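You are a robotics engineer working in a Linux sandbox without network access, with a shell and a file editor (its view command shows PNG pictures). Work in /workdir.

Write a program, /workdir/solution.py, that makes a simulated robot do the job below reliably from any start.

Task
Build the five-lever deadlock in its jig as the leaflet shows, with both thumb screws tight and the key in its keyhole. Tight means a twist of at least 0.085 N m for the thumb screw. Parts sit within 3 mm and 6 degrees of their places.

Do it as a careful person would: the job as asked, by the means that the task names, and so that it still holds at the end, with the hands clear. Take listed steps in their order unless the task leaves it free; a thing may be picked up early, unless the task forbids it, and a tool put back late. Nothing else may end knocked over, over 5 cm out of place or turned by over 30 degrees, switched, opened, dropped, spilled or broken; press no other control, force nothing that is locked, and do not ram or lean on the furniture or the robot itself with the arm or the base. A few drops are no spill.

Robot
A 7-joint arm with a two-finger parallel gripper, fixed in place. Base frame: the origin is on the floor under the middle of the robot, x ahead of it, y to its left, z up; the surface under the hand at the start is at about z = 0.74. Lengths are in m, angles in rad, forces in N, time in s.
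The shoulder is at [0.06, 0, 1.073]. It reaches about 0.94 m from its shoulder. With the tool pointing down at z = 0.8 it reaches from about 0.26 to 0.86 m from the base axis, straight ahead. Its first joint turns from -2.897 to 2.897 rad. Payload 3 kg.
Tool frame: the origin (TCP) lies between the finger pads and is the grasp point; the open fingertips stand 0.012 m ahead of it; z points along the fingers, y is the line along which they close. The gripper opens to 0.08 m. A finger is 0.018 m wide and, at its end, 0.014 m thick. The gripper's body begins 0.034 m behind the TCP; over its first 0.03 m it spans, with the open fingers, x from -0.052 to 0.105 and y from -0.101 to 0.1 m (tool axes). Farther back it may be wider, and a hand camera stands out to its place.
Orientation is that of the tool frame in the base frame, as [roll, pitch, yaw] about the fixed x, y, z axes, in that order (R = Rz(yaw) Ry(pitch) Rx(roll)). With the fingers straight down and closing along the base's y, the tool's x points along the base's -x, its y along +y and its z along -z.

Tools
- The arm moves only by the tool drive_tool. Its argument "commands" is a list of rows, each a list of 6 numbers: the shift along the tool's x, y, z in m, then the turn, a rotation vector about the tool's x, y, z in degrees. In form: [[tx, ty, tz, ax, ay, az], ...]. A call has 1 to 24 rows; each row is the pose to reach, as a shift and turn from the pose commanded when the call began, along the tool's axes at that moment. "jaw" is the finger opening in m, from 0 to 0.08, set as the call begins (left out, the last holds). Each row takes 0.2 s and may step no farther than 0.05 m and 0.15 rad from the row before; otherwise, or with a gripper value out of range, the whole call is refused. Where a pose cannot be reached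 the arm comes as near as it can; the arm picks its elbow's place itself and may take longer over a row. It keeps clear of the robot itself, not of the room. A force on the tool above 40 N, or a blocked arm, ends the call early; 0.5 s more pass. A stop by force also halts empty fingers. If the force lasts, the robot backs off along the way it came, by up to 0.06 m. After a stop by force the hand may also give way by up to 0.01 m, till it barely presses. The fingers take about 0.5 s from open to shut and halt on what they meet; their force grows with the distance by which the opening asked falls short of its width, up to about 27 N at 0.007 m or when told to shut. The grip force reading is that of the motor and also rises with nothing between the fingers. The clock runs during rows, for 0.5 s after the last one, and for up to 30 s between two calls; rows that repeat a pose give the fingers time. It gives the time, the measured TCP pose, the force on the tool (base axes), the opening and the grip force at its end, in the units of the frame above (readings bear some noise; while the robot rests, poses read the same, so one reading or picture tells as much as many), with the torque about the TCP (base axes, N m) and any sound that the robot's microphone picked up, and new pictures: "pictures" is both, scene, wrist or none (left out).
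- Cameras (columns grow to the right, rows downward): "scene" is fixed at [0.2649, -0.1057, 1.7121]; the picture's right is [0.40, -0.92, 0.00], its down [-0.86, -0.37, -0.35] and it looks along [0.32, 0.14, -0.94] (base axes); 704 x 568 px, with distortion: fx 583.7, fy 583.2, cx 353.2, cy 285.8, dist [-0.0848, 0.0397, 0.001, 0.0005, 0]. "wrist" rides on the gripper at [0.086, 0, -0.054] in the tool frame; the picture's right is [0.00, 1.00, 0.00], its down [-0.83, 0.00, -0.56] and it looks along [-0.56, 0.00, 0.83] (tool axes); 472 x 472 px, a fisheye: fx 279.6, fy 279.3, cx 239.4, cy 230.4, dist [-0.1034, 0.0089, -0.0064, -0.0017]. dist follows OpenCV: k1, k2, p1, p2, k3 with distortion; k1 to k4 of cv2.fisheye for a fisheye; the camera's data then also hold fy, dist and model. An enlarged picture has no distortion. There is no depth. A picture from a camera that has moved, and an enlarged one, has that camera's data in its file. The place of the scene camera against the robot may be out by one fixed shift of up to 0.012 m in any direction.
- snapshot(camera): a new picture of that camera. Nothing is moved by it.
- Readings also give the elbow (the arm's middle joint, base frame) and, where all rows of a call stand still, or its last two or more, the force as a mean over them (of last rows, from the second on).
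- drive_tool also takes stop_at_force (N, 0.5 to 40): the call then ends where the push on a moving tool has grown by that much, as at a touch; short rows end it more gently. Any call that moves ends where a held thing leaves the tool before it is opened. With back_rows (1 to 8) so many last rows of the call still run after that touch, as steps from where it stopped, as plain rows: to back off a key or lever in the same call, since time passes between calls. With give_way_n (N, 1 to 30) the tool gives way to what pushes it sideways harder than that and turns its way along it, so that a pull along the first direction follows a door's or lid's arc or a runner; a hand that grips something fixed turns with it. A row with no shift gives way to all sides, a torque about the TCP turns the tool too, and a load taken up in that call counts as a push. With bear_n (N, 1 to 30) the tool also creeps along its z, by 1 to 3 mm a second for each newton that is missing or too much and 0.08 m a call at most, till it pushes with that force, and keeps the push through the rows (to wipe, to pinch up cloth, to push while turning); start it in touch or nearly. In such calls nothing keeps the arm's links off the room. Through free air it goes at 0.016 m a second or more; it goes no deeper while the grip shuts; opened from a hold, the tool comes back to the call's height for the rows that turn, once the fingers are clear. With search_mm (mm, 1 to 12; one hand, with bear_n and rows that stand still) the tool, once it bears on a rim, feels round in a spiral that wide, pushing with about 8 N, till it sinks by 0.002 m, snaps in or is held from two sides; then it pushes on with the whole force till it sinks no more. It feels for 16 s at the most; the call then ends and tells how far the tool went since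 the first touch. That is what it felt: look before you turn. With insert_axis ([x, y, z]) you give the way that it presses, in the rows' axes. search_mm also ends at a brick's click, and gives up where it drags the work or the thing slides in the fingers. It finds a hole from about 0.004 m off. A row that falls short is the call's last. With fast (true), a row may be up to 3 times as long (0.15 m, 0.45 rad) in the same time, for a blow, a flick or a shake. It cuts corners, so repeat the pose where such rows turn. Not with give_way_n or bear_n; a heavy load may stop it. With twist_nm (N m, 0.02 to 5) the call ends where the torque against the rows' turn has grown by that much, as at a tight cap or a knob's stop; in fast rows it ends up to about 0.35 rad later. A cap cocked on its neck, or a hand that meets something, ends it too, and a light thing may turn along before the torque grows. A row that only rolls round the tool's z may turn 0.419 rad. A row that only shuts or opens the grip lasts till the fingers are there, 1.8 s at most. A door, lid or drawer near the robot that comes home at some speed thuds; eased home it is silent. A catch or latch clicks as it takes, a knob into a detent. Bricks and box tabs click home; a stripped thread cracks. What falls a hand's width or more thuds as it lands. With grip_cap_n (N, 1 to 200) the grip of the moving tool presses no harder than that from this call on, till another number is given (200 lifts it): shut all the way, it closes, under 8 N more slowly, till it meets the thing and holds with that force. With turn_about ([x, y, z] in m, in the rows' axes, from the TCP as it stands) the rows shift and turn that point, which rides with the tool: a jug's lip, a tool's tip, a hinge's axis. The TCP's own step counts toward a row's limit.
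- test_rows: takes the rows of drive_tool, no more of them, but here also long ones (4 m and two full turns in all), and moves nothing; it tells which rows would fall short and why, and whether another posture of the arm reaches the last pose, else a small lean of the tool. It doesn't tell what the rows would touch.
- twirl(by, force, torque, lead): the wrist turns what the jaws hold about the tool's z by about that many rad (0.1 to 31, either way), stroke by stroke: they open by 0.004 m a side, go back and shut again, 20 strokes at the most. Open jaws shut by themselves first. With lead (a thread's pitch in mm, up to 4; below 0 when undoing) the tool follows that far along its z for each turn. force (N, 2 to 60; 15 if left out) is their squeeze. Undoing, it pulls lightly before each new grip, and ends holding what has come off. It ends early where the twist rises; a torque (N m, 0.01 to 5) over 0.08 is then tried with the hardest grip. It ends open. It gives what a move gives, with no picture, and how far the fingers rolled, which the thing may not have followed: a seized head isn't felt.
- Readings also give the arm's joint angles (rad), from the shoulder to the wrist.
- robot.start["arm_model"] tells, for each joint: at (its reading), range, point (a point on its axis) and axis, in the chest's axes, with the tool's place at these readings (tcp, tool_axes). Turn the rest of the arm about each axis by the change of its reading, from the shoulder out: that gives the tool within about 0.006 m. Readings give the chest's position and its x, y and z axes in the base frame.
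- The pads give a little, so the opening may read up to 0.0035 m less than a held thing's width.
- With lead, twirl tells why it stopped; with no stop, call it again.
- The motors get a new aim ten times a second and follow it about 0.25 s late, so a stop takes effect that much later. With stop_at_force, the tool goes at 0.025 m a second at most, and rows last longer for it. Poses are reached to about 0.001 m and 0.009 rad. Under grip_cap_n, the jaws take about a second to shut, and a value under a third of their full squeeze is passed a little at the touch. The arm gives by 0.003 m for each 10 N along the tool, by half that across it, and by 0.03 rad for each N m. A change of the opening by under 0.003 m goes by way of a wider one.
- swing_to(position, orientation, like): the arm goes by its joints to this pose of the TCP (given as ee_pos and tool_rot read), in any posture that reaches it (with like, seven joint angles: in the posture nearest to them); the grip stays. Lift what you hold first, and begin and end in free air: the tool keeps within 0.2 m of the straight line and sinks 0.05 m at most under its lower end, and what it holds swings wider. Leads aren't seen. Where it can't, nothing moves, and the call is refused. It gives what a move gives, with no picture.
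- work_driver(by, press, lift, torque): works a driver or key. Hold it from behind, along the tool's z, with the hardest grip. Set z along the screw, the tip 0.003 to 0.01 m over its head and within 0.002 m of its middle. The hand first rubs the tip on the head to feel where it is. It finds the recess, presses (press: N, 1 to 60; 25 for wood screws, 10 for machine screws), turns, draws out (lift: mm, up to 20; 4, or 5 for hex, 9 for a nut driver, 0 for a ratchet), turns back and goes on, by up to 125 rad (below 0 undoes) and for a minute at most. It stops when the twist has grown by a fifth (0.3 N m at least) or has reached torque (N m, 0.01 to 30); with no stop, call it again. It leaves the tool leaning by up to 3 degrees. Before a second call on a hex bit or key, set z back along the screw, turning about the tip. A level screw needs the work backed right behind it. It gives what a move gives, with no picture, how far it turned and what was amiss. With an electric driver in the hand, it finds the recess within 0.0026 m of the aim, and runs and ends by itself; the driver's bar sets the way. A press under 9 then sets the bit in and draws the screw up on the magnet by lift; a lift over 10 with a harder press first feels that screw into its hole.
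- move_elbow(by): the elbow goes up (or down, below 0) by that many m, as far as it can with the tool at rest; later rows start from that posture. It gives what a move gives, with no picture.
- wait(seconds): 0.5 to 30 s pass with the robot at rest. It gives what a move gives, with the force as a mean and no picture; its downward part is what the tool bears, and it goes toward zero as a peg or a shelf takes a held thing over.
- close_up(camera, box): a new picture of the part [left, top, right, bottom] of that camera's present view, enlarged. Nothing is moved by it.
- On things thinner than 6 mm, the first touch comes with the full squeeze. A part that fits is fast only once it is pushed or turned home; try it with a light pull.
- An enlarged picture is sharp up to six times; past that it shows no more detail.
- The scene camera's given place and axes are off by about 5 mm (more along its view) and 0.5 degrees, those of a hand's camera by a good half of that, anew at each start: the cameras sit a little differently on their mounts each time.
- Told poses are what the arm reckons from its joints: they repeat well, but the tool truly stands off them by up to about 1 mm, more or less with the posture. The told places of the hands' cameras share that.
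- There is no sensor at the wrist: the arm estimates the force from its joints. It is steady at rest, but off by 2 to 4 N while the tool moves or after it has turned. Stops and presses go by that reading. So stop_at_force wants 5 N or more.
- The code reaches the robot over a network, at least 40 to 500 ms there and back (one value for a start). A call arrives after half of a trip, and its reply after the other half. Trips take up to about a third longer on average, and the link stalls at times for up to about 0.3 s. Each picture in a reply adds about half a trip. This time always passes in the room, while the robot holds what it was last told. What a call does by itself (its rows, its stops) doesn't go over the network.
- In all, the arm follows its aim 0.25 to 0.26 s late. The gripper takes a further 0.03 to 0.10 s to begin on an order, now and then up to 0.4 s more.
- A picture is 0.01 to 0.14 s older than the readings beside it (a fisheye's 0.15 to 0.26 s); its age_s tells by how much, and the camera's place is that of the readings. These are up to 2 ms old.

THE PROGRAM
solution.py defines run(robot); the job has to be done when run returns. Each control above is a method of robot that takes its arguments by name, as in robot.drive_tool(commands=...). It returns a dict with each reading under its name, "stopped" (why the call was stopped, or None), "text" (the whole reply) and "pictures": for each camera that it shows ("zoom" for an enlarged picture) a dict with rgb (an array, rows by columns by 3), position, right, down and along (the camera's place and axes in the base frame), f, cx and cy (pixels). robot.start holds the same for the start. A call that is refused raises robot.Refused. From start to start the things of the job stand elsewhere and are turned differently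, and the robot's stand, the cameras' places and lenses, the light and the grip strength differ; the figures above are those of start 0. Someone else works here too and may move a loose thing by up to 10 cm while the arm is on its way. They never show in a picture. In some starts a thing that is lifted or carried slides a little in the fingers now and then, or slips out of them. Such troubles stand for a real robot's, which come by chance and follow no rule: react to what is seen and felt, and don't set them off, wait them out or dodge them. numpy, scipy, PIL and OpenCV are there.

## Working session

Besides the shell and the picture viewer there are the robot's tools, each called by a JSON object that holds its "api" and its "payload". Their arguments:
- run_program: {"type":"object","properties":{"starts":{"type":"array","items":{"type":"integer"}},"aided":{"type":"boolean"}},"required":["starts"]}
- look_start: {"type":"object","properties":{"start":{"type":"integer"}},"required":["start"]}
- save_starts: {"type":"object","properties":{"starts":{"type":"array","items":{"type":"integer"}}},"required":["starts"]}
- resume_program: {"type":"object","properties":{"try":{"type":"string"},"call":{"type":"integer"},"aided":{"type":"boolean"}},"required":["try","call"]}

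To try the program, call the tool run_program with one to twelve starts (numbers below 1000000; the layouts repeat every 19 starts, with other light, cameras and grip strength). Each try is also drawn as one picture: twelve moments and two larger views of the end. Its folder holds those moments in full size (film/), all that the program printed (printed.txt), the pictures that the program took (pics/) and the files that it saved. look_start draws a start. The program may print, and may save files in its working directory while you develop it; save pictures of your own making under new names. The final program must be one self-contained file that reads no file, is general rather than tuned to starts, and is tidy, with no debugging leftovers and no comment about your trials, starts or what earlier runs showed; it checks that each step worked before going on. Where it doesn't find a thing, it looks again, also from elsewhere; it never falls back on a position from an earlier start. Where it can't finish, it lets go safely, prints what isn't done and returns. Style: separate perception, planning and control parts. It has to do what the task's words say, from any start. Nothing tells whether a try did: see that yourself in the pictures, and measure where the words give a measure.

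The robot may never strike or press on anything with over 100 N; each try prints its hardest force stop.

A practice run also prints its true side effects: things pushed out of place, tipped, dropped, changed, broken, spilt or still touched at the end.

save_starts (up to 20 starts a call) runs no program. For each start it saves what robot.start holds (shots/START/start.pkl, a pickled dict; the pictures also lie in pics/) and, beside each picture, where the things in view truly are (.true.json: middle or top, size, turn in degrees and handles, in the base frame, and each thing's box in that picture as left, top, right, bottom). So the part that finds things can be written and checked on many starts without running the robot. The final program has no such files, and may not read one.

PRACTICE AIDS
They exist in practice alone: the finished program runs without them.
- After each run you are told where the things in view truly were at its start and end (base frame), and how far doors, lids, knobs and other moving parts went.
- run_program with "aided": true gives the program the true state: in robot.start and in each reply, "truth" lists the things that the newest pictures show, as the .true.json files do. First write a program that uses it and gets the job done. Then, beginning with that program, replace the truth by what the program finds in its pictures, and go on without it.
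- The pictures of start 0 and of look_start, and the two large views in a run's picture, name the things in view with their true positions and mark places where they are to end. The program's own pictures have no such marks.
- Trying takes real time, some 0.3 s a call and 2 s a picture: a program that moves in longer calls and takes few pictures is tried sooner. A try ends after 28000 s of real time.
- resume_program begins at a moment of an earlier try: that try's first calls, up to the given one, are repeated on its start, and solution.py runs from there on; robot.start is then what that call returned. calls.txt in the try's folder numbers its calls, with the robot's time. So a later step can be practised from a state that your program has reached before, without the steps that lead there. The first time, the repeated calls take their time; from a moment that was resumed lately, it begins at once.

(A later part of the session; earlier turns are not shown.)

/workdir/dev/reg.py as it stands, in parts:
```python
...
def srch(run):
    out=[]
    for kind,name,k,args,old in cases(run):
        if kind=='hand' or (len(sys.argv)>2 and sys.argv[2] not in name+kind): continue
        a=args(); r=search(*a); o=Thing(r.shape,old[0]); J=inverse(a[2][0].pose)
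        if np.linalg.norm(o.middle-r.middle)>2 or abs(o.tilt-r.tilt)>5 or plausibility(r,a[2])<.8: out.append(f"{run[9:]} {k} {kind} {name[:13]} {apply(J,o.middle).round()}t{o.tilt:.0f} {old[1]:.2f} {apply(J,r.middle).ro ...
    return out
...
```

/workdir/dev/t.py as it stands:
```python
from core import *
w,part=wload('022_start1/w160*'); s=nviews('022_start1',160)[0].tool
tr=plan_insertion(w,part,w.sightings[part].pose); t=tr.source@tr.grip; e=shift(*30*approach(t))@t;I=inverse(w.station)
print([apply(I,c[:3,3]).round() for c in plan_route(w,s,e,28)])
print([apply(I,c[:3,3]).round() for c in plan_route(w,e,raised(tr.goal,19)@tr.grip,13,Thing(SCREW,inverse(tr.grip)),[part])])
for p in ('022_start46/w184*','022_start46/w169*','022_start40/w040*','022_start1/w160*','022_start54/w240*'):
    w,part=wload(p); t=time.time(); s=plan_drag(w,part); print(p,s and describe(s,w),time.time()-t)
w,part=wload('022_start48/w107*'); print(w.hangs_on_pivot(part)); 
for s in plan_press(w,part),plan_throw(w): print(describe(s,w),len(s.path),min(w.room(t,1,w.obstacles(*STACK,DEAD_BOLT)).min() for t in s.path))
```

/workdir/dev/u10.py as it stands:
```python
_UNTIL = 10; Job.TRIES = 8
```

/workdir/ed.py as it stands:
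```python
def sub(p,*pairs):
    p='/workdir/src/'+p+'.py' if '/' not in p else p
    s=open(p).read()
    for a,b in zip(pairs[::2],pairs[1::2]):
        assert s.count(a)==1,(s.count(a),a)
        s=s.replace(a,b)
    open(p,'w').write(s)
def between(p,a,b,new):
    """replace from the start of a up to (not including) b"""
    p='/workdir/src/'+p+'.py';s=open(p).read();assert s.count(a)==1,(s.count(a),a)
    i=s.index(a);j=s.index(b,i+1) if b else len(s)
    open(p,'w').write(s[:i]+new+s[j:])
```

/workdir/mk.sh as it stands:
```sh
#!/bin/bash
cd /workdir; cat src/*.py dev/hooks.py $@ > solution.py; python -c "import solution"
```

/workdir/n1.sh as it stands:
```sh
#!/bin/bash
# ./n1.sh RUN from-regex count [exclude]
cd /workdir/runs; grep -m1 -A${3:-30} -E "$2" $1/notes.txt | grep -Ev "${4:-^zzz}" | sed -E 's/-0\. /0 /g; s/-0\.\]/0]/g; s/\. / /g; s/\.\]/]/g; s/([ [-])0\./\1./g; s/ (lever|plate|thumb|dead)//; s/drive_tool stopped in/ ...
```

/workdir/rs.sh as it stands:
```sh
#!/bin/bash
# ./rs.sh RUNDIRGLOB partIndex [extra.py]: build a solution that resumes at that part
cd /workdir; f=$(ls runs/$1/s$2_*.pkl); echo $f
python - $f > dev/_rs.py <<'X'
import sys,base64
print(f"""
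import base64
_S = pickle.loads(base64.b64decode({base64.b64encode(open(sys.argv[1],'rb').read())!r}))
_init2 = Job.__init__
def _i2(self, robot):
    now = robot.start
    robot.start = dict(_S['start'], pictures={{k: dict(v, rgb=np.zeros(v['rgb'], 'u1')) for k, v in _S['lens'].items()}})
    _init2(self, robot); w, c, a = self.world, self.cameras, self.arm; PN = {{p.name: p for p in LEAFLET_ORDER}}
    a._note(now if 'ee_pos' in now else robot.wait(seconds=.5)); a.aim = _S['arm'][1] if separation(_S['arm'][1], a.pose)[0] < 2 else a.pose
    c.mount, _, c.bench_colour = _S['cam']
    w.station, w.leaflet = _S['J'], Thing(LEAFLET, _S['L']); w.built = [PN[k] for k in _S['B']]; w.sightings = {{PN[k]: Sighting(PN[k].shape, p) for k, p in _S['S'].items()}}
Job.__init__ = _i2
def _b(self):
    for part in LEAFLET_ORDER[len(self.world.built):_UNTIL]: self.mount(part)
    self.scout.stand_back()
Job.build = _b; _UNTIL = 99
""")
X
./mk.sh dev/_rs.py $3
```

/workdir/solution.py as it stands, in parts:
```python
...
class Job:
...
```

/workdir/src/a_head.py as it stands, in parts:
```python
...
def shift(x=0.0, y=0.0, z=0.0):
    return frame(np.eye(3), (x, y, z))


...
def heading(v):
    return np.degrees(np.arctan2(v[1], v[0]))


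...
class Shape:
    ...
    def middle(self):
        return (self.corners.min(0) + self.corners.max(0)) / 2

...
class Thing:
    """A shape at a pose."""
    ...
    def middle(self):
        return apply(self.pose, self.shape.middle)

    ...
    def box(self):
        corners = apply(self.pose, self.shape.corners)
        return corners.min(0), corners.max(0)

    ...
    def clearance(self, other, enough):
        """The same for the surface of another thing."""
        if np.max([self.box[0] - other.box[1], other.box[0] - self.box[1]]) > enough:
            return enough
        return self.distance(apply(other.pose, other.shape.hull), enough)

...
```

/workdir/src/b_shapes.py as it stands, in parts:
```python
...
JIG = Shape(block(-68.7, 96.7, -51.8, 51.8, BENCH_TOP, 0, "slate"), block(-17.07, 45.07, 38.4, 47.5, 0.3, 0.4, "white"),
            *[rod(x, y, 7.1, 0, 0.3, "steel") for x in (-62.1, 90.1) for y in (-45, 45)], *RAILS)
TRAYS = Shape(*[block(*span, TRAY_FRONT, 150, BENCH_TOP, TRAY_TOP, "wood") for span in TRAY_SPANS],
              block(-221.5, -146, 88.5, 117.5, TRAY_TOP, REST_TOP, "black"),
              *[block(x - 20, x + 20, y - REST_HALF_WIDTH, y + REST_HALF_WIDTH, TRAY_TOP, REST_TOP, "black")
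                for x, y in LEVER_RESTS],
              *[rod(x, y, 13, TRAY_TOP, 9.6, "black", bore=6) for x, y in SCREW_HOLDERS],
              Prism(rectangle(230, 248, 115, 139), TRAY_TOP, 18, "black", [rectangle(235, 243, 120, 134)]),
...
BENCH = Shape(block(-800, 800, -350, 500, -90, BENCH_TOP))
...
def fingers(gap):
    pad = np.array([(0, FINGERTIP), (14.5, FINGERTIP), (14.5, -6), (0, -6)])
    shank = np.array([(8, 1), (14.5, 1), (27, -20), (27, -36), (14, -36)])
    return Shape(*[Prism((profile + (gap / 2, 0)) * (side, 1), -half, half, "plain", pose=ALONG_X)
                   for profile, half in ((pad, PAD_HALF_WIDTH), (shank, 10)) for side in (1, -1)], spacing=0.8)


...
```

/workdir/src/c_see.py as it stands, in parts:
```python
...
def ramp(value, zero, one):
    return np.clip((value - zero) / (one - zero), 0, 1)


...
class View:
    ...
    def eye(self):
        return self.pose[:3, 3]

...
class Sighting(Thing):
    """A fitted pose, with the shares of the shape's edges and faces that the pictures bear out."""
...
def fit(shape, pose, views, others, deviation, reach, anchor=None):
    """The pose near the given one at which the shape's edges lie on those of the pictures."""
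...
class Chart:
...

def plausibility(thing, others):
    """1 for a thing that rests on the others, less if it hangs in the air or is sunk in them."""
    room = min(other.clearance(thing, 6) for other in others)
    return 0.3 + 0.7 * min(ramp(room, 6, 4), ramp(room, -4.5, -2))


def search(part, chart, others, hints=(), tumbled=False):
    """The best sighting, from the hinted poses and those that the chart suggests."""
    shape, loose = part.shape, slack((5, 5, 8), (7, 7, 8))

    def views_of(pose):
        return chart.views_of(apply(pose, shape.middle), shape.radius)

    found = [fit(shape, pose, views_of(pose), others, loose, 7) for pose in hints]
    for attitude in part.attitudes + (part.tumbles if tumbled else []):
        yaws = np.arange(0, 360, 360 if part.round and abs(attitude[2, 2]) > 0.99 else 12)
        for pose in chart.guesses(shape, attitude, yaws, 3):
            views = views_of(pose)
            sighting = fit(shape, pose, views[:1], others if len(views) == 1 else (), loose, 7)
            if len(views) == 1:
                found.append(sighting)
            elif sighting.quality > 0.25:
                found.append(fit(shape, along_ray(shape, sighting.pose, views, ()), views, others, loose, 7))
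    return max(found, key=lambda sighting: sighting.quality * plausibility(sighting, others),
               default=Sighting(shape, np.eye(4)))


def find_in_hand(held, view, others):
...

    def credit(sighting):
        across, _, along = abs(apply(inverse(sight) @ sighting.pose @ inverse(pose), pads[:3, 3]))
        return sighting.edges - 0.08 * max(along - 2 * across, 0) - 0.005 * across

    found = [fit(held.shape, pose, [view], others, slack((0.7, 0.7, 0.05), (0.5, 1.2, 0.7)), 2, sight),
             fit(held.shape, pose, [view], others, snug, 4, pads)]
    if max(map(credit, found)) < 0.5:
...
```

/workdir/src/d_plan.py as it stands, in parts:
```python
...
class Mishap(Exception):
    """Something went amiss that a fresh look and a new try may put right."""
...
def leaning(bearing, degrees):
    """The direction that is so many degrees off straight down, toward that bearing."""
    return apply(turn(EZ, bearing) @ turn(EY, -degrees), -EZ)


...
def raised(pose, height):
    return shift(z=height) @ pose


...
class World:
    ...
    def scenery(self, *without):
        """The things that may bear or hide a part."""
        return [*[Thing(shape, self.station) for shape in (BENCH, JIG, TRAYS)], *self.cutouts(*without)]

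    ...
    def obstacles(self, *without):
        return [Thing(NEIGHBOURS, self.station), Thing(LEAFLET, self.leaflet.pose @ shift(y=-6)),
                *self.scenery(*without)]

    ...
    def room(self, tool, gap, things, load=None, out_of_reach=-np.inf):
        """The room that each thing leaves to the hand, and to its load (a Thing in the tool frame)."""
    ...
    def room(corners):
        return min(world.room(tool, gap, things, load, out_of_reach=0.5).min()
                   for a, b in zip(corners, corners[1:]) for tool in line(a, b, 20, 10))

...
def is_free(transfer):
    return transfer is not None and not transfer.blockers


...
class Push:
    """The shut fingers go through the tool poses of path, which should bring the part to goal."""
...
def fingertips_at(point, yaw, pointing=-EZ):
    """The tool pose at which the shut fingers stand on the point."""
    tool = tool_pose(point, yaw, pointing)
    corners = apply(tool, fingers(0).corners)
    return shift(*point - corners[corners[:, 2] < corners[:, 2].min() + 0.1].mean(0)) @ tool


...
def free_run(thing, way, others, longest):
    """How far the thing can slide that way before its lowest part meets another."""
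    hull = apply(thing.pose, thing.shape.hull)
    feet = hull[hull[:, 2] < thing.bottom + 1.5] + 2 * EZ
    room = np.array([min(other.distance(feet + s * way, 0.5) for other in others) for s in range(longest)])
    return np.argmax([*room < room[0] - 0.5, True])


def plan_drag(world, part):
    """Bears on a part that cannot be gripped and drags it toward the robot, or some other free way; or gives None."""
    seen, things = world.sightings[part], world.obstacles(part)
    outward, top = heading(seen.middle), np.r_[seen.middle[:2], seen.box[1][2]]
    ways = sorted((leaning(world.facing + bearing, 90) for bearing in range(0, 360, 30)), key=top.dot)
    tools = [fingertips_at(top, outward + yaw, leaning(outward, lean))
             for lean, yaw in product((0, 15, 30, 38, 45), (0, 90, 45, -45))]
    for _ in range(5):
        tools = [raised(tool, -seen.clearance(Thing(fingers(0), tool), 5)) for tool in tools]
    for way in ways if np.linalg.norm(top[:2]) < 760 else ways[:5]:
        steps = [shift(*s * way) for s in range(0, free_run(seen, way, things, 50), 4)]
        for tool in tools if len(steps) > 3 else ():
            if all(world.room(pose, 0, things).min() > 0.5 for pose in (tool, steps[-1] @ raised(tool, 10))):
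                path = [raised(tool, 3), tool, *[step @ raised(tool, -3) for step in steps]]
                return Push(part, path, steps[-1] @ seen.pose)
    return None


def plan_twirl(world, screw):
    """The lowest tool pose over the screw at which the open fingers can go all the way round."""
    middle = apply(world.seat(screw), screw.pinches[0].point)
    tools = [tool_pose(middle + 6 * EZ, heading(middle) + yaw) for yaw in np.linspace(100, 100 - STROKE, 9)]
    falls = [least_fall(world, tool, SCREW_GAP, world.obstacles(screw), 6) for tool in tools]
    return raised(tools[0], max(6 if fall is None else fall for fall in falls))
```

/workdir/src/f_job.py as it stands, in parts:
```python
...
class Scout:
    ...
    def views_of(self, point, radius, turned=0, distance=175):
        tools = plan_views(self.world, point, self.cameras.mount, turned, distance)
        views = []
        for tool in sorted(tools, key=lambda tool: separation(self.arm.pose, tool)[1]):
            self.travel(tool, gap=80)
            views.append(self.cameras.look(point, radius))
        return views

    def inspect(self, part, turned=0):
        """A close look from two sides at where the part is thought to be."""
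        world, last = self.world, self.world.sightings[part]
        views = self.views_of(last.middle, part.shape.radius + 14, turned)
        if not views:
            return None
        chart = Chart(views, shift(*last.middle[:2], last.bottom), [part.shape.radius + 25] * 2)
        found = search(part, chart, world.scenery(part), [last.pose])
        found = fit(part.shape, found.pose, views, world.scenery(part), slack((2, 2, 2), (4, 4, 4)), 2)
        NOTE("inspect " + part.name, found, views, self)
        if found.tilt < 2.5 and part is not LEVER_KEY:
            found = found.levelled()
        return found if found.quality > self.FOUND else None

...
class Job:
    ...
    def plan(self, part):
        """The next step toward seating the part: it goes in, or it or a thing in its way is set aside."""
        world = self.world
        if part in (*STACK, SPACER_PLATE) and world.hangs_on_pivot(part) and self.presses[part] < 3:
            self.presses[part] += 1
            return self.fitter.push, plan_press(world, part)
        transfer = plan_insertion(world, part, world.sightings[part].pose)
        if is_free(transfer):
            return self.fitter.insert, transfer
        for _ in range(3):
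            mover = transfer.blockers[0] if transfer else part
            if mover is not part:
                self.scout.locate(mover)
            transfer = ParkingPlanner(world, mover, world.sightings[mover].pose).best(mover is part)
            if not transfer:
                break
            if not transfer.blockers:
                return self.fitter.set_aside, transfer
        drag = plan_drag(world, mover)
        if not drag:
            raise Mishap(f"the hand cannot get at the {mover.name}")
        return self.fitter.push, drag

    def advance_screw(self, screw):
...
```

```bash
cd /workdir; ./n1.sh 028_start46 "^1 " 60 "survey|above|base"; grep 022 dev/r?.txt
```

```text
dev/r1.txt:022_start40 788 788 87
dev/r1.txt:022_start45 810 810 92
dev/r1.txt:022_start48 418 418 70
dev/r1.txt:022_start49 347 348 49
dev/r1.txt:022_start51 700 700 84
dev/r1.txt:022_start1 582 582 73
dev/r2.txt:022_start53 839 839 124
dev/r2.txt:022_start55 871 871 97
dev/r2.txt:022_start54 907 907 104
dev/r2.txt:022_start52 283 284 39
dev/r2.txt:022_start56 289 289 47grep: 028_start46/notes.txt: No such file or directory
```

```bash
cd /workdir; sed -i 's/np.argmax(\[\*room < room\[0\] - 0.5, True\])/np.argmax(np.r_[room < room[0] - 0.5, True])/' src/d_plan.py; cd dev; python t.py | tail -8|head -5; cd ..; ./rs.sh 022_start46 09 dev/u10.py; pkill -f replay.py; cd dev; (python reg.py srch > r3.txt 2>&1 &)
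```

```text
022_start46/w184* push cover plate [-153.  136.   28.] to [-143.  118.   22.] t38 y-24 0.16185450553894043
022_start46/w169* push cover plate [-178.   97.   28.] to [-154.   55.   22.] t30 y24 0.1329808235168457
022_start40/w040* push dead bolt [-54. 179.  24.] to [-54. 131.  18.] t30 y57 0.15152955055236816
022_start1/w160* push thumb screw 2 [236. 246.  31.] to [236. 198.  25.] t30 y42 0.09809184074401855
022_start54/w240* None 0.602398157119751
runs/022_start46/s09_582.pkl
```

{"api": "resume_program", "payload": {"try": "022_start46", "call": 641}}

```text
start 46: the program ran to its end; ended at 1483 s after 84 calls; force stops 0; side effects: none; picture: runs/029_start46/film.png
truly, at the start (base frame, m): lock case middle [0.183, 0.599, 0.753], turned -91.0 degrees; bolt keep middle [0.282, 0.5, 0.75], turned -150.0 degrees; dead bolt middle [0.436, 0.765, 0.753], turned 177.0 degrees; red lever middle [0.549, 0.48, 0.759], turned -45.0 degrees; white lever middle [0.447, 0.493, 0.759], turned -45.0 degrees; blue lever middle [0.593, 0.524, 0.759], turned -45.0 degrees; black lever middle [0.503, 0.435, 0.759], turned -46.0 degrees; green lever middle [0.496, 0.534, 0.759], turned -45.0 degrees; spacer plate middle [0.549, 0.595, 0.749], turned -47.0 degrees; cover plate middle [0.311, 0.821, 0.759], turned -46.0 degrees; lever key middle [0.631, 0.551, 0.784], turned -45.0 degrees; thumb screw middle [0.414, 0.632, 0.757], turned 135.0 degrees; thumb screw middle [0.463, 0.653, 0.75], turned -18.0 degrees
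truly, at the end (base frame, m): lock case middle [0.371, 0.629, 0.763], turned -45.0 degrees; bolt keep middle [0.418, 0.581, 0.76], turned -45.0 degrees; dead bolt middle [0.386, 0.622, 0.761], turned -45.0 degrees; spacer plate middle [0.371, 0.636, 0.769], turned -46.0 degrees; cover plate middle [0.382, 0.823, 0.749], turned -65.0 degrees; lever key middle [0.631, 0.551, 0.784], turned -45.0 degrees; thumb screw middle [0.361, 0.44, 0.747], turned 134.0 degrees; thumb screw middle [0.504, 0.659, 0.747], turned 171.0 degrees; rivet middle [0.128, 0.828, 0.765], turned -45.0 degrees; rivet middle [0.162, 0.862, 0.765], turned -45.0 degrees; deadlock leaflet middle [0.559, 0.873, 0.873], turned -42.0 degrees; face cap middle [0.537, 0.306, 0.753], turned -45.0 degrees; detent ring middle [0.479, 0.265, 0.752], turned -45.0 degrees; locking bar middle [0.094, 0.862, 0.76], turned -45.0 degrees
Stopped: the cover plate will not go in.
Not fitted: cover plate, thumb screw 1, thumb screw 2, key.
sim 1483 s, cpu 373 s, 84 calls
```

```bash
cd /workdir; ./n1.sh 029_start46 "^1 " 60 "survey|above|base"; cat dev/r3.txt
```

```text
1 c4 inspect cover e0.21 f0.68 [-137 129.5 9.2] y161.7 t8.9
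2 c8 around cover e0.64 f0.98 [-147.8 131.9 3.9] y-19.2 t18.9
3 c12 inspect cover e0.66 f0.96 [-147.2 131.4 3.6] y-18.9 t17.8
4 c12 PLAN push cover [-153 135 28] to [-143 118 22] t38 y-24
5 c33 inspect cover e0.65 f0.94 [-138.2 119.4 6.9] y-19.9 t16.9
6 c33 PLAN cover to [-125 -180 -4] p13 cost70 o14 f3.5 t46/45 y-114/23
7 c36 hover cover e0.91 f0.99 d[.1 .6 -.2][-.1 0 .1]
8 c49 gripped err[0 -.4 -.2][.3 -.2 -.4] F[.2 .8 -.1] gap .0
9 c49 MISHAP the fingers have missed the cover
10 c56 inspect cover e0.69 f0.94 [-128.1 147 -1.8] y-19.7 t0.2
11 c56 MISHAP the hand cannot get at the cover
12 c61 inspect cover e0.72 f0.96 [-128.2 147.1 -2] y-19.7 t0.2
13 c61 MISHAP the hand cannot get at the cover
14 c66 inspect cover e0.72 f0.96 [-128.2 147 -1.8] y-19.7 t0.2
15 c66 MISHAP the hand cannot get at the cover
16 c71 inspect cover e0.72 f0.96 [-128.1 147.2 -2] y-19.7 t0.3
17 c71 MISHAP the hand cannot get at the cover
18 c76 inspect cover e0.71 f0.96 [-128.1 147 -2] y-19.7 t0.2
19 c76 MISHAP the hand cannot get at the cover
20 c81 inspect cover e0.72 f0.96 [-128 147.2 -2.1] y-19.7 t0.2
21 c81 MISHAP the hand cannot get at the cover
1 31 search blue lever [233 86 5.]t4 0.73 [233 84 10.]t2 0.71 p1.0
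1 31 search dead bolt [-2 -89 -4.]t3 0.72 [-2 -89 -4.]t3 0.72 p0.3
1 31 search bolt keep [53 112 -2.]t1 0.62 [53 112 -2.]t1 0.62 p0.7
1 31 search thumb screw 1 [187 -120 -13.]t6 0.97 [232 239 -0.]t2 0.76 p1.0
40 31 search lock case [-171 -107 7.]t4 0.62 [-171 -107 7.]t4 0.62 p0.5
40 31 search blue lever [232 87 5.]t3 0.71 [233 91 -4.]t32 0.71 p0.3
40 31 search green lever [155 24 8.]t29 0.83 [155 23 10.]t1 0.82 p1.0
40 31 search black lever [231 -39 9.]t14 0.82 [231 -39 9.]t3 0.82 p1.0
45 31 search blue lever [235 92 -7.]t32 0.69 [231 84 11.]t2 0.68 p1.0
45 31 search green lever [146 13 4.]t3 0.80 [146 12 8.]t30 0.79 p1.0
45 31 search bolt keep [39 124 -3.]t0 0.64 [39 124 -3.]t0 0.64 p0.5
45 31 search thumb screw 1 [-25 -18 5.]t10 0.96 [-25 -20 13.]t173 0.62 p1.0
45 31 search thumb screw 2 [-22 -100 -13.]t177 0.45 [338 -173 1.]t7 0.32 p1.0
45 410 inspect green lever [8 13 7.]t5 0.25 [8 13 7.]t5 0.25 p0.3
48 31 search red lever [226 20 5.]t6 0.84 [225 19 8.]t1 0.81 p1.0
48 31 search blue lever [232 86 6.]t3 0.72 [231 84 8.]t2 0.71 p1.0
48 31 search green lever [142 19 8.]t28 0.82 [142 19 9.]t2 0.81 p1.0
48 31 search thumb screw 1 [32 13 3.]t3 0.87 [78 21 10.]t19 0.77 p1.0
48 375 inspect blue lever [-6 12 20.]t9 0.05 [-7 -51 18.]t28 0.65 p0.3
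48 379 search blue lever [-6 -40 3.]t81 0.62 [-4 -46 14.]t79 0.33 p0.7
48 383 inspect blue lever [-6 -42 2.]t87 0.40 [-5 -53 13.]t15 0.76 p0.3
48 395 search green lever [142 19 8.]t26 0.82 [142 18 10.]t2 0.82 p1.0
48 395 search spacer plate [155 82 6.]t38 0.81 [155 82 9.]t3 0.80 p1.0
48 395 search thumb screw 1 [26 -136 -14.]t7 0.97 [74 -121 -0.]t2 0.84 p1.0
48 399 inspect blue lever [-4 -43 7.]t99 0.37 [-6 -53 13.]t14 0.70 p0.3
48 411 search blue lever [-5 -42 10.]t97 0.73 [-7 -59 7.]t63 0.35 p1.0
48 411 search green lever [142 20 6.]t5 0.82 [142 18 10.]t2 0.81 p1.0
48 411 search thumb screw 1 [26 -136 -15.]t7 0.97 [75 -120 -1.]t2 0.79 p1.0
48 415 inspect blue lever [-2 -44 4.]t81 0.40 [-4 -51 16.]t29 0.27 p1.0
49 31 search red lever [231 21 5.]t5 0.82 [230 19 9.]t2 0.80 p1.0
49 31 search blue lever [232 88 5.]t4 0.70 [232 86 9.]t3 0.70 p1.0
49 31 search green lever [155 24 7.]t6 0.82 [155 23 10.]t2 0.81 p1.0
51 33 search red lever [232 25 3.]t8 0.82 [231 23 8.]t1 0.80 p1.0
51 33 search green lever [155 13 3.]t4 0.78 [156 12 9.]t37 0.78 p1.0
51 33 search thumb screw 1 [-14 30 1.]t3 0.77 [-119 -2 8.]t1 0.72 p1.0
52 31 search red lever [232 24 4.]t7 0.81 [231 23 9.]t1 0.80 p1.0
52 31 search blue lever [231 87 -6.]t31 0.73 [229 81 7.]t4 0.70 p0.7
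52 31 search green lever [156 19 7.]t4 0.81 [156 18 10.]t2 0.80 p1.0
52 31 search bolt keep [41 115 -3.]t0 0.72 [41 115 -3.]t0 0.72 p0.5
52 31 search thumb screw 1 [-22 -131 -8.]t7 0.96 [-53 117 -0.]t4 0.76 p1.0
53 31 search cover plate [-196 107 1.]t4 0.66 [-193 103 10.]t1 0.62 p1.0
53 31 search green lever [155 24 7.]t2 0.84 [155 23 10.]t3 0.83 p1.0
53 31 search dead bolt [-179 -3 5.]t1 0.71 [-179 -4 12.]t5 0.61 p1.0
53 31 search thumb screw 1 [25 26 4.]t13 0.91 [-151 -55 8.]t4 0.88 p1.0
53 43 search lock case [60 -203 2.]t4 0.31 [59 -204 8.]t4 0.32 p1.0
53 43 search red lever [233 25 3.]t28 0.83 [232 24 9.]t2 0.81 p1.0
53 43 search green lever [155 24 8.]t31 0.83 [155 23 9.]t1 0.81 p1.0
53 43 search black lever [232 -38 7.]t5 0.85 [232 -39 9.]t2 0.82 p1.0
53 43 search dead bolt [-179 -3 5.]t1 0.71 [-179 -4 13.]t6 0.58 p1.0
53 43 search thumb screw 2 [24 24 2.]t2 0.81 [25 25 9.]t178 0.56 p1.0
53 55 search lock case [61 -206 2.]t6 0.36 [57 -200 17.]t29 0.32 p1.0
53 55 search red lever [233 25 4.]t7 0.84 [231 23 10.]t3 0.83 p1.0
53 55 search green lever [155 24 9.]t31 0.84 [155 23 10.]t2 0.81 p1.0
53 55 search spacer plate [16 42 -3.]t72 0.86 [146 81 10.]t1 0.81 p1.0
53 55 search bolt keep [-238 -107 0.]t8 0.80 [-236 -106 5.]t10 0.66 p1.0
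53 55 search thumb screw 2 [25 25 2.]t1 0.82 [25 26 9.]t166 0.59 p0.7
53 395 inspect spacer plate [15 50 -10.]t70 0.49 [15 50 -10.]t70 0.49 p0.3
53 400 inspect spacer plate [25 54 -7.]t49 0.27 [25 54 -7.]t49 0.27 p0.3
53 404 search spacer plate [152 84 2.]t5 0.85 [149 83 6.]t2 0.70 p0.5
54 31 search red lever [232 24 5.]t6 0.78 [231 23 10.]t0 0.77 p1.0
54 31 search green lever [151 19 7.]t5 0.77 [151 18 9.]t28 0.76 p1.0
54 31 search bolt keep [-11 101 -7.]t2 0.59 [-11 101 -7.]t2 0.59 p0.3
54 31 search thumb screw 2 [-100 -27 -3.]t1 0.79 [-100 -27 7.]t179 0.63 p1.0
54 776 inspect thumb screw 2 [-100 -27 -4.]t1 0.76 [-100 -27 7.]t180 0.75 p1.0
55 31 search lock case [-36 -146 -8.]t5 0.61 [-36 -146 -8.]t5 0.61 p0.3
55 31 search red lever [232 24 5.]t6 0.76 [231 22 9.]t1 0.75 p1.0
55 31 search blue lever [233 89 -2.]t33 0.67 [231 86 6.]t3 0.66 p0.5
55 31 search green lever [155 23 6.]t5 0.77 [155 22 10.]t2 0.75 p1.0
55 31 search bolt keep [40 110 -12.]t4 0.60 [40 110 -12.]t4 0.60 p0.3
55 31 search thumb screw 1 [-37 -9 2.]t9 0.79 [133 164 -0.]t3 0.65 p1.0
56 31 search red lever [233 24 5.]t6 0.78 [232 22 11.]t0 0.77 p1.0
56 31 search blue lever [233 86 5.]t4 0.68 [232 85 8.]t3 0.67 p1.0
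56 31 search thumb screw 2 [-95 49 6.]t1 0.77 [-95 49 6.]t1 0.77 p0.8
```

```bash
cd /workdir; cat > e.py <<'E'
from ed import *
between('c_see', 'def plausibility', 'def search(', '''def above_ground(thing, others, view):
    """Falls from 1 to 0 as the thing lies deeper in the furniture than the view's uncertainty can explain."""
    depth = -min(other.clearance(thing, 0) for other in others if other.shape in (BENCH, JIG, TRAYS))
    doubt = (np.linalg.norm(view.eye - thing.middle) / 175) ** 2
    return ramp(depth, 5.5 * doubt, 2 * doubt)


''')
sub('c_see', '''    return max(found, key=lambda sighting: sighting.quality * plausibility(sighting, others),
               default=Sighting(shape, np.eye(4)))
''', '''    return max(found, key=credit, default=Sighting(shape, np.eye(4)))
''', '''    found = [fit(shape, pose, views_of(pose), others, loose, 7) for pose in hints]
''', '''    def credit(sighting):
        borne = any(other.clearance(sighting, 5) < 5 for other in others)
        return sighting.quality * (above_ground(sighting, others, views_of(sighting.pose)[0]) if borne else 0.3)

    found = [fit(shape, pose, views_of(pose), others, loose, 7) for pose in hints]
''', 'The best sighting, from the hinted', 'The most credible sighting, from the hinted')
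sub('f_job', "return found if found.quality > self.FOUND else None", "return found if found.quality * above_ground(found, world.scenery(), views[0]) > self.FOUND else None",
'''            if not transfer.blockers:
                return self.fitter.set_aside, transfer
        drag = plan_drag(world, mover)
        if not drag:
            raise Mishap(f"the hand cannot get at the {mover.name}")
        return self.fitter.push, drag
''', '''        strained = is_free(transfer) and transfer.cost > 40 and is_far(world.sightings[mover])
        drag = (strained or not is_free(transfer)) and plan_drag(world, mover)
        if drag:
            return self.fitter.push, drag
        if is_free(transfer):
            return self.fitter.set_aside, transfer
        raise Mishap(f"the hand cannot get at the {mover.name}")
''', '''            if not transfer:
                break
''', '''            if not transfer or is_free(transfer):
                break
''')
between('d_plan', 'def plan_drag', 'def plan_twirl', '''def is_far(thing):
    """Whether the arm has to lean the hand to reach it."""
    return np.linalg.norm(thing.middle[:2]) > 790


def touches(seen):
    """Tool poses at which the shut fingers rest on the thing, in its middle or on its near side."""
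    outward = heading(seen.middle)
    for share, lean, yaw in product((0, 0.3), (0, 15, 28, 34, 40, 45), (0, 90, 45, -45)):
        spot = seen.middle - share * seen.shape.radius * leaning(outward, 90)
        tool = fingertips_at(np.r_[spot[:2], seen.box[1][2]], outward + yaw, leaning(outward, lean))
        for _ in range(5):
            tool = raised(tool, -seen.clearance(Thing(fingers(0), tool), 5))
        yield tool


def plan_drag(world, part):
    """Bears on a part that is hard to grip and drags it toward the robot, or some other free way; or gives None."""
    seen, things = world.sightings[part], world.obstacles(part)
    ways = sorted((leaning(world.facing + bearing, 90) for bearing in range(0, 360, 30)), key=seen.middle.dot)
    tools = [tool for tool in touches(seen) if world.room(tool, 0, things).min() > 0.5]
    for way in ways[:5] if is_far(seen) else ways:
        steps = [shift(*s * way) for s in range(0, free_run(seen, way, things, 60), 4)]
        for tool in tools if len(steps) > 3 else ():
            if world.room(steps[-1] @ raised(tool, 10), 0, things).min() > 0.5:
                path = [raised(tool, 3), tool, *[step @ raised(tool, -3) for step in steps]]
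                return Push(part, path, steps[-1] @ seen.pose)
    return None


''')
E
PYTHONPATH=. python e.py; cd dev; sed -i "s#'022_start46/w184\*',#'029_start46/w010*','029_start46/w005*','022_start46/w184*',#" t.py; python t.py | tail -10|head -7; python - <<'E'
s=open('reg.py').read()
s=s.replace("plausibility(r,a[2])","above_ground(r,a[2],a[1].views[0])").replace("np.linalg.norm(o.middle-r.middle)>2 or abs(o.tilt-r.tilt)>5","np.linalg.norm(o.middle-r.middle)>(2 if kind=='inspect' else 10) or abs(o.tilt-r.tilt)>(5 if kind=='inspect' else 40)")
open('reg.py','w').write(s)
E
(python reg.py srch > r3.txt 2>&1 &); cd ..; ./rs.sh 022_start46 09 dev/u10.py; grep -E "^ *(69[0-9]) " runs/029_start46/calls.txt | tr '\n' ';'; head -2 runs/029_start46/calls.txt
```

```text
029_start46/w010* push cover plate [-128.  136.   22.] to [-111.  126.   16.] t34 y-25 0.6491804122924805
029_start46/w005* push cover plate [-139.  122.   30.] to [-117.   84.   24.] t28 y21 0.33629369735717773
022_start46/w184* push cover plate [-146.  140.   28.] to [-136.  122.   22.] t34 y66 0.32145047187805176
022_start46/w169* push cover plate [-178.   97.   28.] to [-150.   49.   22.] t28 y24 0.3510880470275879
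022_start40/w040* push dead bolt [-54. 180.  24.] to [-54. 124.  18.] t28 y57 0.3589198589324951
022_start1/w160* push thumb screw 2 [236. 247.  31.] to [236. 191.  25.] t28 y42 0.27617573738098145
022_start54/w240* None 0.8732724189758301
runs/022_start46/s09_582.pkl
690 1237.1 s drive_tool;691 1238.8 s drive_tool;692 1240.6 s drive_tool;693 1245.7 s drive_tool;694 1247.2 s drive_tool;695 1247.4 s close_up;696 1251.2 s drive_tool;697 1251.5 s close_up;698 1283.4 s drive_tool;699 1285.5 s drive_tool;1 1.3 s drive_tool
2 2.4 s drive_tool
```

```bash
cd /workdir; cat > e.py <<'E'
from ed import *
sub('d_plan', '''    ways = sorted((leaning(world.facing + bearing, 90) for bearing in range(0, 360, 30)), key=seen.middle.dot)
''', '''    ways = [leaning(world.facing + bearing, 90) for bearing in range(0, 360, 15)]
    runs = [way * free_run(seen, way, things, 60) for way in ways if way @ seen.middle < 0 or not is_far(seen)]
''', '''    for way in ways[:5] if is_far(seen) else ways:
        steps = [shift(*s * way) for s in range(0, free_run(seen, way, things, 60), 4)]
''', '''    for run in sorted(runs, key=seen.middle.dot):
        steps = [shift(*share * run) for share in np.linspace(0, 1, int(np.linalg.norm(run) / 4) + 1)]
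''')
E
PYTHONPATH=. python e.py; cd dev; python t.py | tail -10|head -3; cd ..; ./rs.sh 022_start46 09 dev/u10.py
```

```text
029_start46/w010* push cover plate [-128.  136.   22.] to [-71. 120.  16.] t34 y-25 2.3676981925964355
029_start46/w005* push cover plate [-138.  129.   30.] to [-95.  87.  24.] t28 y66 1.2904694080352783
022_start46/w184* push cover plate [-146.  140.   28.] to [-88. 124.  22.] t34 y66 1.0252854824066162
runs/022_start46/s09_582.pkl
```

{"api": "resume_program", "payload": {"try": "029_start46", "call": 694}}

```text
start 46: the program ran to its end; ended at 1495 s after 127 calls; force stops 0; side effects: none; picture: runs/030_start46/film.png
truly, at the start (base frame, m): lock case middle [0.183, 0.599, 0.753], turned -91.0 degrees; bolt keep middle [0.282, 0.5, 0.75], turned -150.0 degrees; dead bolt middle [0.436, 0.765, 0.753], turned 177.0 degrees; red lever middle [0.549, 0.48, 0.759], turned -45.0 degrees; white lever middle [0.447, 0.493, 0.759], turned -45.0 degrees; blue lever middle [0.593, 0.524, 0.759], turned -45.0 degrees; black lever middle [0.503, 0.435, 0.759], turned -46.0 degrees; green lever middle [0.496, 0.534, 0.759], turned -45.0 degrees; spacer plate middle [0.549, 0.595, 0.749], turned -47.0 degrees; cover plate middle [0.311, 0.821, 0.759], turned -46.0 degrees; lever key middle [0.631, 0.551, 0.784], turned -45.0 degrees; thumb screw middle [0.414, 0.632, 0.757], turned 135.0 degrees; thumb screw middle [0.463, 0.653, 0.75], turned -18.0 degrees
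truly, at the end (base frame, m): lock case middle [0.371, 0.629, 0.763], turned -45.0 degrees; bolt keep middle [0.418, 0.581, 0.76], turned -45.0 degrees; dead bolt middle [0.386, 0.622, 0.761], turned -45.0 degrees; spacer plate middle [0.371, 0.636, 0.769], turned -46.0 degrees; cover plate middle [0.371, 0.629, 0.772], turned -45.0 degrees; lever key middle [0.631, 0.551, 0.784], turned -45.0 degrees; thumb screw middle [0.361, 0.44, 0.747], turned 134.0 degrees; thumb screw middle [0.504, 0.659, 0.747], turned 171.0 degrees; rivet middle [0.128, 0.828, 0.765], turned -45.0 degrees; rivet middle [0.162, 0.862, 0.765], turned -45.0 degrees; deadlock leaflet middle [0.559, 0.873, 0.873], turned -42.0 degrees; face cap middle [0.537, 0.306, 0.753], turned -45.0 degrees; detent ring middle [0.479, 0.265, 0.752], turned -45.0 degrees; locking bar middle [0.094, 0.862, 0.76], turned -45.0 degrees
Not fitted: thumb screw 1, thumb screw 2, key.
sim 1495 s, cpu 80 s, 127 calls
```

```bash
cd /workdir; ./n1.sh 030_start46 "^1 " 60 "survey|above|base|hover"; cat dev/r3.txt
```

```text
1 c4 inspect cover e0.07 f0.68 [-158.9 157.1 9.3] y127.6 t5.1
2 c8 around cover e0.82 f0.98 [-129.1 148 -1.7] y-19.7 t0.8
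3 c12 inspect cover e0.72 f0.95 [-128.3 147 -1.9] y-19.7 t0.2
4 c12 PLAN push cover [-129 136 22] to [-71 121 16] t34 y-25
5 c41 inspect cover e0.72 f0.95 [-86.9 135.7 -2] y-15.3 t0.1
6 c41 PLAN cover to [156 51 8] p18 cost19 o14 f0.0 t20/20 y75/0
8 c54 gripped err[-.2 .1 .1][.1 .2 -.1] F[-1.2 2.3 -1] gap 59.4
9 c57 in hand cover e0.66 f0.93 d[.6 0 -.1][-.4 -.7 .3]
10 c58 STOPPED  row 10: the held thing left the tool F[-.1, 1.8, -3.0]
11 c58 MISHAP stopped in row 10: the held thing left the tool
12 c64 inspect cover e0.78 f0.97 [-39.6 118.7 -5.3] y-32.0 t4.7
13 c64 PLAN cover to [0 0 21] p0 cost6 o9 f0.0 t19/15 y58/90
15 c77 gripped err[.4 .2 .2][0 0 0] F[-1.9 1.4 -2.4] gap 59.2
16 c80 in hand cover e0.59 f0.96 d[.1 -.3 -.3][.3 -.1 -.1]
17 c81 STOPPED  row 5: the held thing left the tool F[-1.2, 1.6, -3.4]
18 c81 MISHAP stopped in row 5: the held thing left the tool
19 c87 inspect cover e0.75 f0.97 [5.3 92.1 -4.3] y-30.8 t6.2
20 c87 PLAN cover to [0 0 21] p2 cost14 o5 f0.0 t9/10 y59/90
22 c101 gripped err[-.3 -.2 .6][-.2 -.1 -.2] F[-1.5 1.6 .7] gap 59.2
23 c104 in hand cover e0.68 f0.96 d[0 .1 -.2][.2 0 -.1]
24 c106 in hand cover e0.74 f0.96 d[-.1 0 .1][0 .1 -.1]
27 c119 down .0 False err[.1 .2 1.2][0 .2 -.1] F[-2.6 2.6 -.4] gap 59.2
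28 c120 in hand cover e0.71 f0.96 d[0 0 0][0 0 0]
29 c126 inspect cover e0.81 f0.99 [-.4 .9 21.2] y-.2 t0.1
30 c126 seat cover e0.81 f0.99 d[-.1 .5 .2][0 0 -.3]
48 375 inspect blue lever [-6 12 20.]t9 0.05 [-7 -51 18.]t28 0.65 p1.0
48 383 inspect blue lever [-6 -42 2.]t87 0.40 [-5 -53 13.]t15 0.76 p1.0
48 395 search thumb screw 1 [26 -136 -14.]t7 0.97 [25 -134 -2.]t178 0.88 p1.0
48 399 inspect blue lever [-4 -43 7.]t99 0.37 [-6 -53 13.]t14 0.70 p1.0
48 411 search thumb screw 1 [26 -136 -15.]t7 0.97 [25 -134 -3.]t178 0.89 p1.0
48 415 inspect blue lever [-2 -44 4.]t81 0.40 [-4 -51 16.]t29 0.27 p1.0
53 395 inspect spacer plate [15 50 -10.]t70 0.49 [15 50 -10.]t70 0.49 p0.0
53 400 inspect spacer plate [25 54 -7.]t49 0.27 [16 50 -10.]t68 0.00 p0.0
54 776 inspect thumb screw 2 [-100 -27 -4.]t1 0.76 [-100 -27 7.]t180 0.75 p1.0
```

```bash
cd /workdir; echo "_UNTIL = 7; Job.TRIES = 6" > dev/u.py; ./rs.sh 022_start49 05 dev/u.py; ./n1.sh 022_start49 "PLAN blue" 9 "hover|above|base|grip|in hand"
```

```text
runs/022_start49/s05_227.pkl
77 c232 PLAN blue to [-27 6 10] p0 cost13 o5 f13.6 t24/24 y90/90
84 c257 down 13.9 False err[-.2 .4 14.1][.2 .1 0] F[-1.9 2.9 -6.9] gap 22.7
86 c264 inspect blue e0.84 f0.96 [-26.8 5.5 12.8] y1.2 t13.4
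```

{"api": "resume_program", "payload": {"try": "022_start49", "call": 262}}

```text
start 49: the program ran to its end; ended at 740 s after 221 calls; force stops 0; side effects: none; picture: runs/031_start49/film.png
truly, at the start (base frame, m): lock case middle [0.294, 0.616, 0.761], turned 151.0 degrees; bolt keep middle [0.385, 0.458, 0.75], turned -175.0 degrees; dead bolt middle [0.291, 0.749, 0.757], turned -61.0 degrees; red lever middle [0.616, 0.408, 0.759], turned -49.0 degrees; white lever middle [0.524, 0.421, 0.759], turned -46.0 degrees; blue lever middle [0.664, 0.454, 0.759], turned -45.0 degrees; black lever middle [0.576, 0.366, 0.759], turned -45.0 degrees; green lever middle [0.566, 0.463, 0.759], turned -45.0 degrees; spacer plate middle [0.613, 0.507, 0.759], turned -46.0 degrees; cover plate middle [0.383, 0.76, 0.759], turned -45.0 degrees; lever key middle [0.702, 0.48, 0.784], turned -45.0 degrees; thumb screw middle [0.371, 0.676, 0.758], turned 13.0 degrees; thumb screw middle [0.6, 0.633, 0.75], turned 47.0 degrees; rivet middle [0.198, 0.757, 0.765], turned -45.0 degrees; locking bar middle [0.164, 0.791, 0.76], turned -45.0 degrees; lock cylinder middle [0.13, 0.825, 0.758], turned -45.0 degrees
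truly, at the end (base frame, m): lock case middle [0.441, 0.558, 0.763], turned -45.0 degrees; bolt keep middle [0.488, 0.51, 0.76], turned -44.0 degrees; dead bolt middle [0.455, 0.552, 0.761], turned -45.0 degrees; red lever middle [0.442, 0.566, 0.757], turned -46.0 degrees; white lever middle [0.443, 0.567, 0.759], turned -45.0 degrees; blue lever middle [0.443, 0.568, 0.767], turned -44.0 degrees; black lever middle [0.587, 0.376, 0.754], turned -50.0 degrees; green lever middle [0.566, 0.463, 0.759], turned -45.0 degrees; spacer plate middle [0.613, 0.507, 0.759], turned -46.0 degrees; cover plate middle [0.383, 0.76, 0.759], turned -45.0 degrees; lever key middle [0.702, 0.48, 0.784], turned -45.0 degrees; thumb screw middle [0.371, 0.676, 0.758], turned 13.0 degrees; thumb screw middle [0.6, 0.633, 0.75], turned 47.0 degrees; rivet middle [0.198, 0.757, 0.765], turned -45.0 degrees; rivet middle [0.232, 0.791, 0.765], turned -45.0 degrees; face cap middle [0.608, 0.235, 0.753], turned -45.0 degrees
Stopped: the blue lever will not go in.
Not fitted: blue lever, black lever, green lever, spacer plate, cover plate, thumb screw 1, thumb screw 2, key.
sim 740 s, cpu 103 s, 221 calls
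```

```bash
cd /workdir; ./n1.sh 031_start49 "^1 " 60 "survey|above|base|hover|grip|in hand"; echo "_UNTIL = 3; Job.TRIES = 6" > dev/u.py; ./rs.sh 022_start49 03 dev/u.py; cat >> solution.py <<'E'
_b0 = Job.build
def _b1(self): self.world.built.pop(); _b0(self)
Job.build = _b1
E
```

```text
1 c5 inspect blue e0.04 f0.00 [215.4 86.3 9.2] y-1.1 t3.6
2 c9 around blue e0.00 f0.00 [85.3 -706.4 -750.9] y45.3 t0.0
3 c9 around blue e0.00 f0.00 [85.3 -706.4 -750.9] y45.3 t0.0
12 c25 inspect blue e0.49 f0.69 [209.9 -41.2 10.7] y0.0 t179.1
13 c25 PLAN blue to [211 -32 7] p5 cost11 o14 f1.7 t16/23 y0/-0
17 c58 inspect blue e0.52 f0.71 [210.4 -24.5 5.6] y-4.9 t154.3
18 c58 PLAN blue to [184 -173 1] p5 cost29 o9 f14.5 t30/55 y-4/39
22 c78 MISHAP the blue sits too awkwardly in the fingers
23 c94 inspect blue e0.50 f0.65 [211.2 -21.6 .6] y0.4 t179.4
24 c94 PLAN blue to [211 -32 7] p22 cost24 o14 f0.0 t1/38 y0/-0
28 c125 inspect blue e0.49 f0.72 [210.2 -26.6 6.1] y-4.8 t150.9
29 c125 PLAN blue to [179 -158 1] p12 cost31 o14 f10.6 t31/50 y-4/-6
32 c138 MISHAP the fingers have missed the blue
33 c144 inspect blue e0.11 f0.46 [213.7 -20.6 7.5] y-5.9 t146.1
34 c148 around blue e0.55 f0.78 [203 -11.2 .1] y-5.1 t176.8
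35 c152 inspect blue e0.53 f0.69 [203 -11.3 .7] y-10.3 t179.0
36 c152 PLAN blue to [211 -32 7] p22 cost25 o9 f0.0 t1/38 y-10/-0
40 c183 inspect blue e0.18 f0.53 [211.7 -26 9.7] y1.1 t148.1
41 c187 around blue e0.56 f0.79 [210.9 -17.8 .4] y1.6 t176.5
42 c191 inspect blue e0.42 f0.72 [210.6 -17.7 .5] y0.8 t177.0
43 c191 PLAN blue to [211 -32 7] p7 cost27 o14 f0.0 t3/38 y1/-0
runs/022_start49/s03_158.pkl
```

{"api": "resume_program", "payload": {"try": "022_start49", "call": 158}}

```text
start 49: the program ran to its end; ended at 253 s after 23 calls; force stops 0; side effects: none; picture: runs/032_start49/film.png
truly, at the start (base frame, m): lock case middle [0.294, 0.616, 0.761], turned 151.0 degrees; bolt keep middle [0.385, 0.458, 0.75], turned -175.0 degrees; dead bolt middle [0.291, 0.749, 0.757], turned -61.0 degrees; red lever middle [0.616, 0.408, 0.759], turned -49.0 degrees; white lever middle [0.524, 0.421, 0.759], turned -46.0 degrees; blue lever middle [0.664, 0.454, 0.759], turned -45.0 degrees; black lever middle [0.576, 0.366, 0.759], turned -45.0 degrees; green lever middle [0.566, 0.463, 0.759], turned -45.0 degrees; spacer plate middle [0.613, 0.507, 0.759], turned -46.0 degrees; cover plate middle [0.383, 0.76, 0.759], turned -45.0 degrees; lever key middle [0.702, 0.48, 0.784], turned -45.0 degrees; thumb screw middle [0.371, 0.676, 0.758], turned 13.0 degrees; thumb screw middle [0.6, 0.633, 0.75], turned 47.0 degrees; rivet middle [0.198, 0.757, 0.765], turned -45.0 degrees; locking bar middle [0.164, 0.791, 0.76], turned -45.0 degrees; lock cylinder middle [0.13, 0.825, 0.758], turned -45.0 degrees
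truly, at the end (base frame, m): lock case middle [0.441, 0.557, 0.763], turned -45.0 degrees; bolt keep middle [0.488, 0.51, 0.76], turned -44.0 degrees; dead bolt middle [0.457, 0.55, 0.761], turned -45.0 degrees; red lever middle [0.616, 0.408, 0.759], turned -49.0 degrees; white lever middle [0.524, 0.421, 0.759], turned -46.0 degrees; blue lever middle [0.664, 0.454, 0.759], turned -45.0 degrees; black lever middle [0.576, 0.366, 0.759], turned -45.0 degrees; green lever middle [0.566, 0.463, 0.759], turned -45.0 degrees; spacer plate middle [0.613, 0.507, 0.759], turned -46.0 degrees; cover plate middle [0.383, 0.76, 0.759], turned -45.0 degrees; lever key middle [0.702, 0.48, 0.784], turned -45.0 degrees; thumb screw middle [0.371, 0.676, 0.758], turned 13.0 degrees; thumb screw middle [0.6, 0.633, 0.75], turned 47.0 degrees; rivet middle [0.198, 0.757, 0.765], turned -45.0 degrees; rivet middle [0.232, 0.791, 0.765], turned -45.0 degrees; face cap middle [0.608, 0.235, 0.753], turned -45.0 degrees
Not fitted: red lever, white lever, blue lever, black lever, green lever, spacer plate, cover plate, thumb screw 1, thumb screw 2, key.
sim 253 s, cpu 2 s, 23 calls
```

```bash
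cd /workdir; ./n1.sh 032_start49 "^1 " 60 "survey|above|base|hover|grip|in hand"
```

```text
1 c4 inspect bolt e0.62 f0.98 [12.9 5.9 2.8] y0.5 t1.0
2 c22 inspect bolt e0.61 f0.98 [16.4 5.8 2.8] y0.3 t0.9
3 c22 seat bolt e0.61 f0.98 d[1.1 -.4 .3][0 0 0]
```

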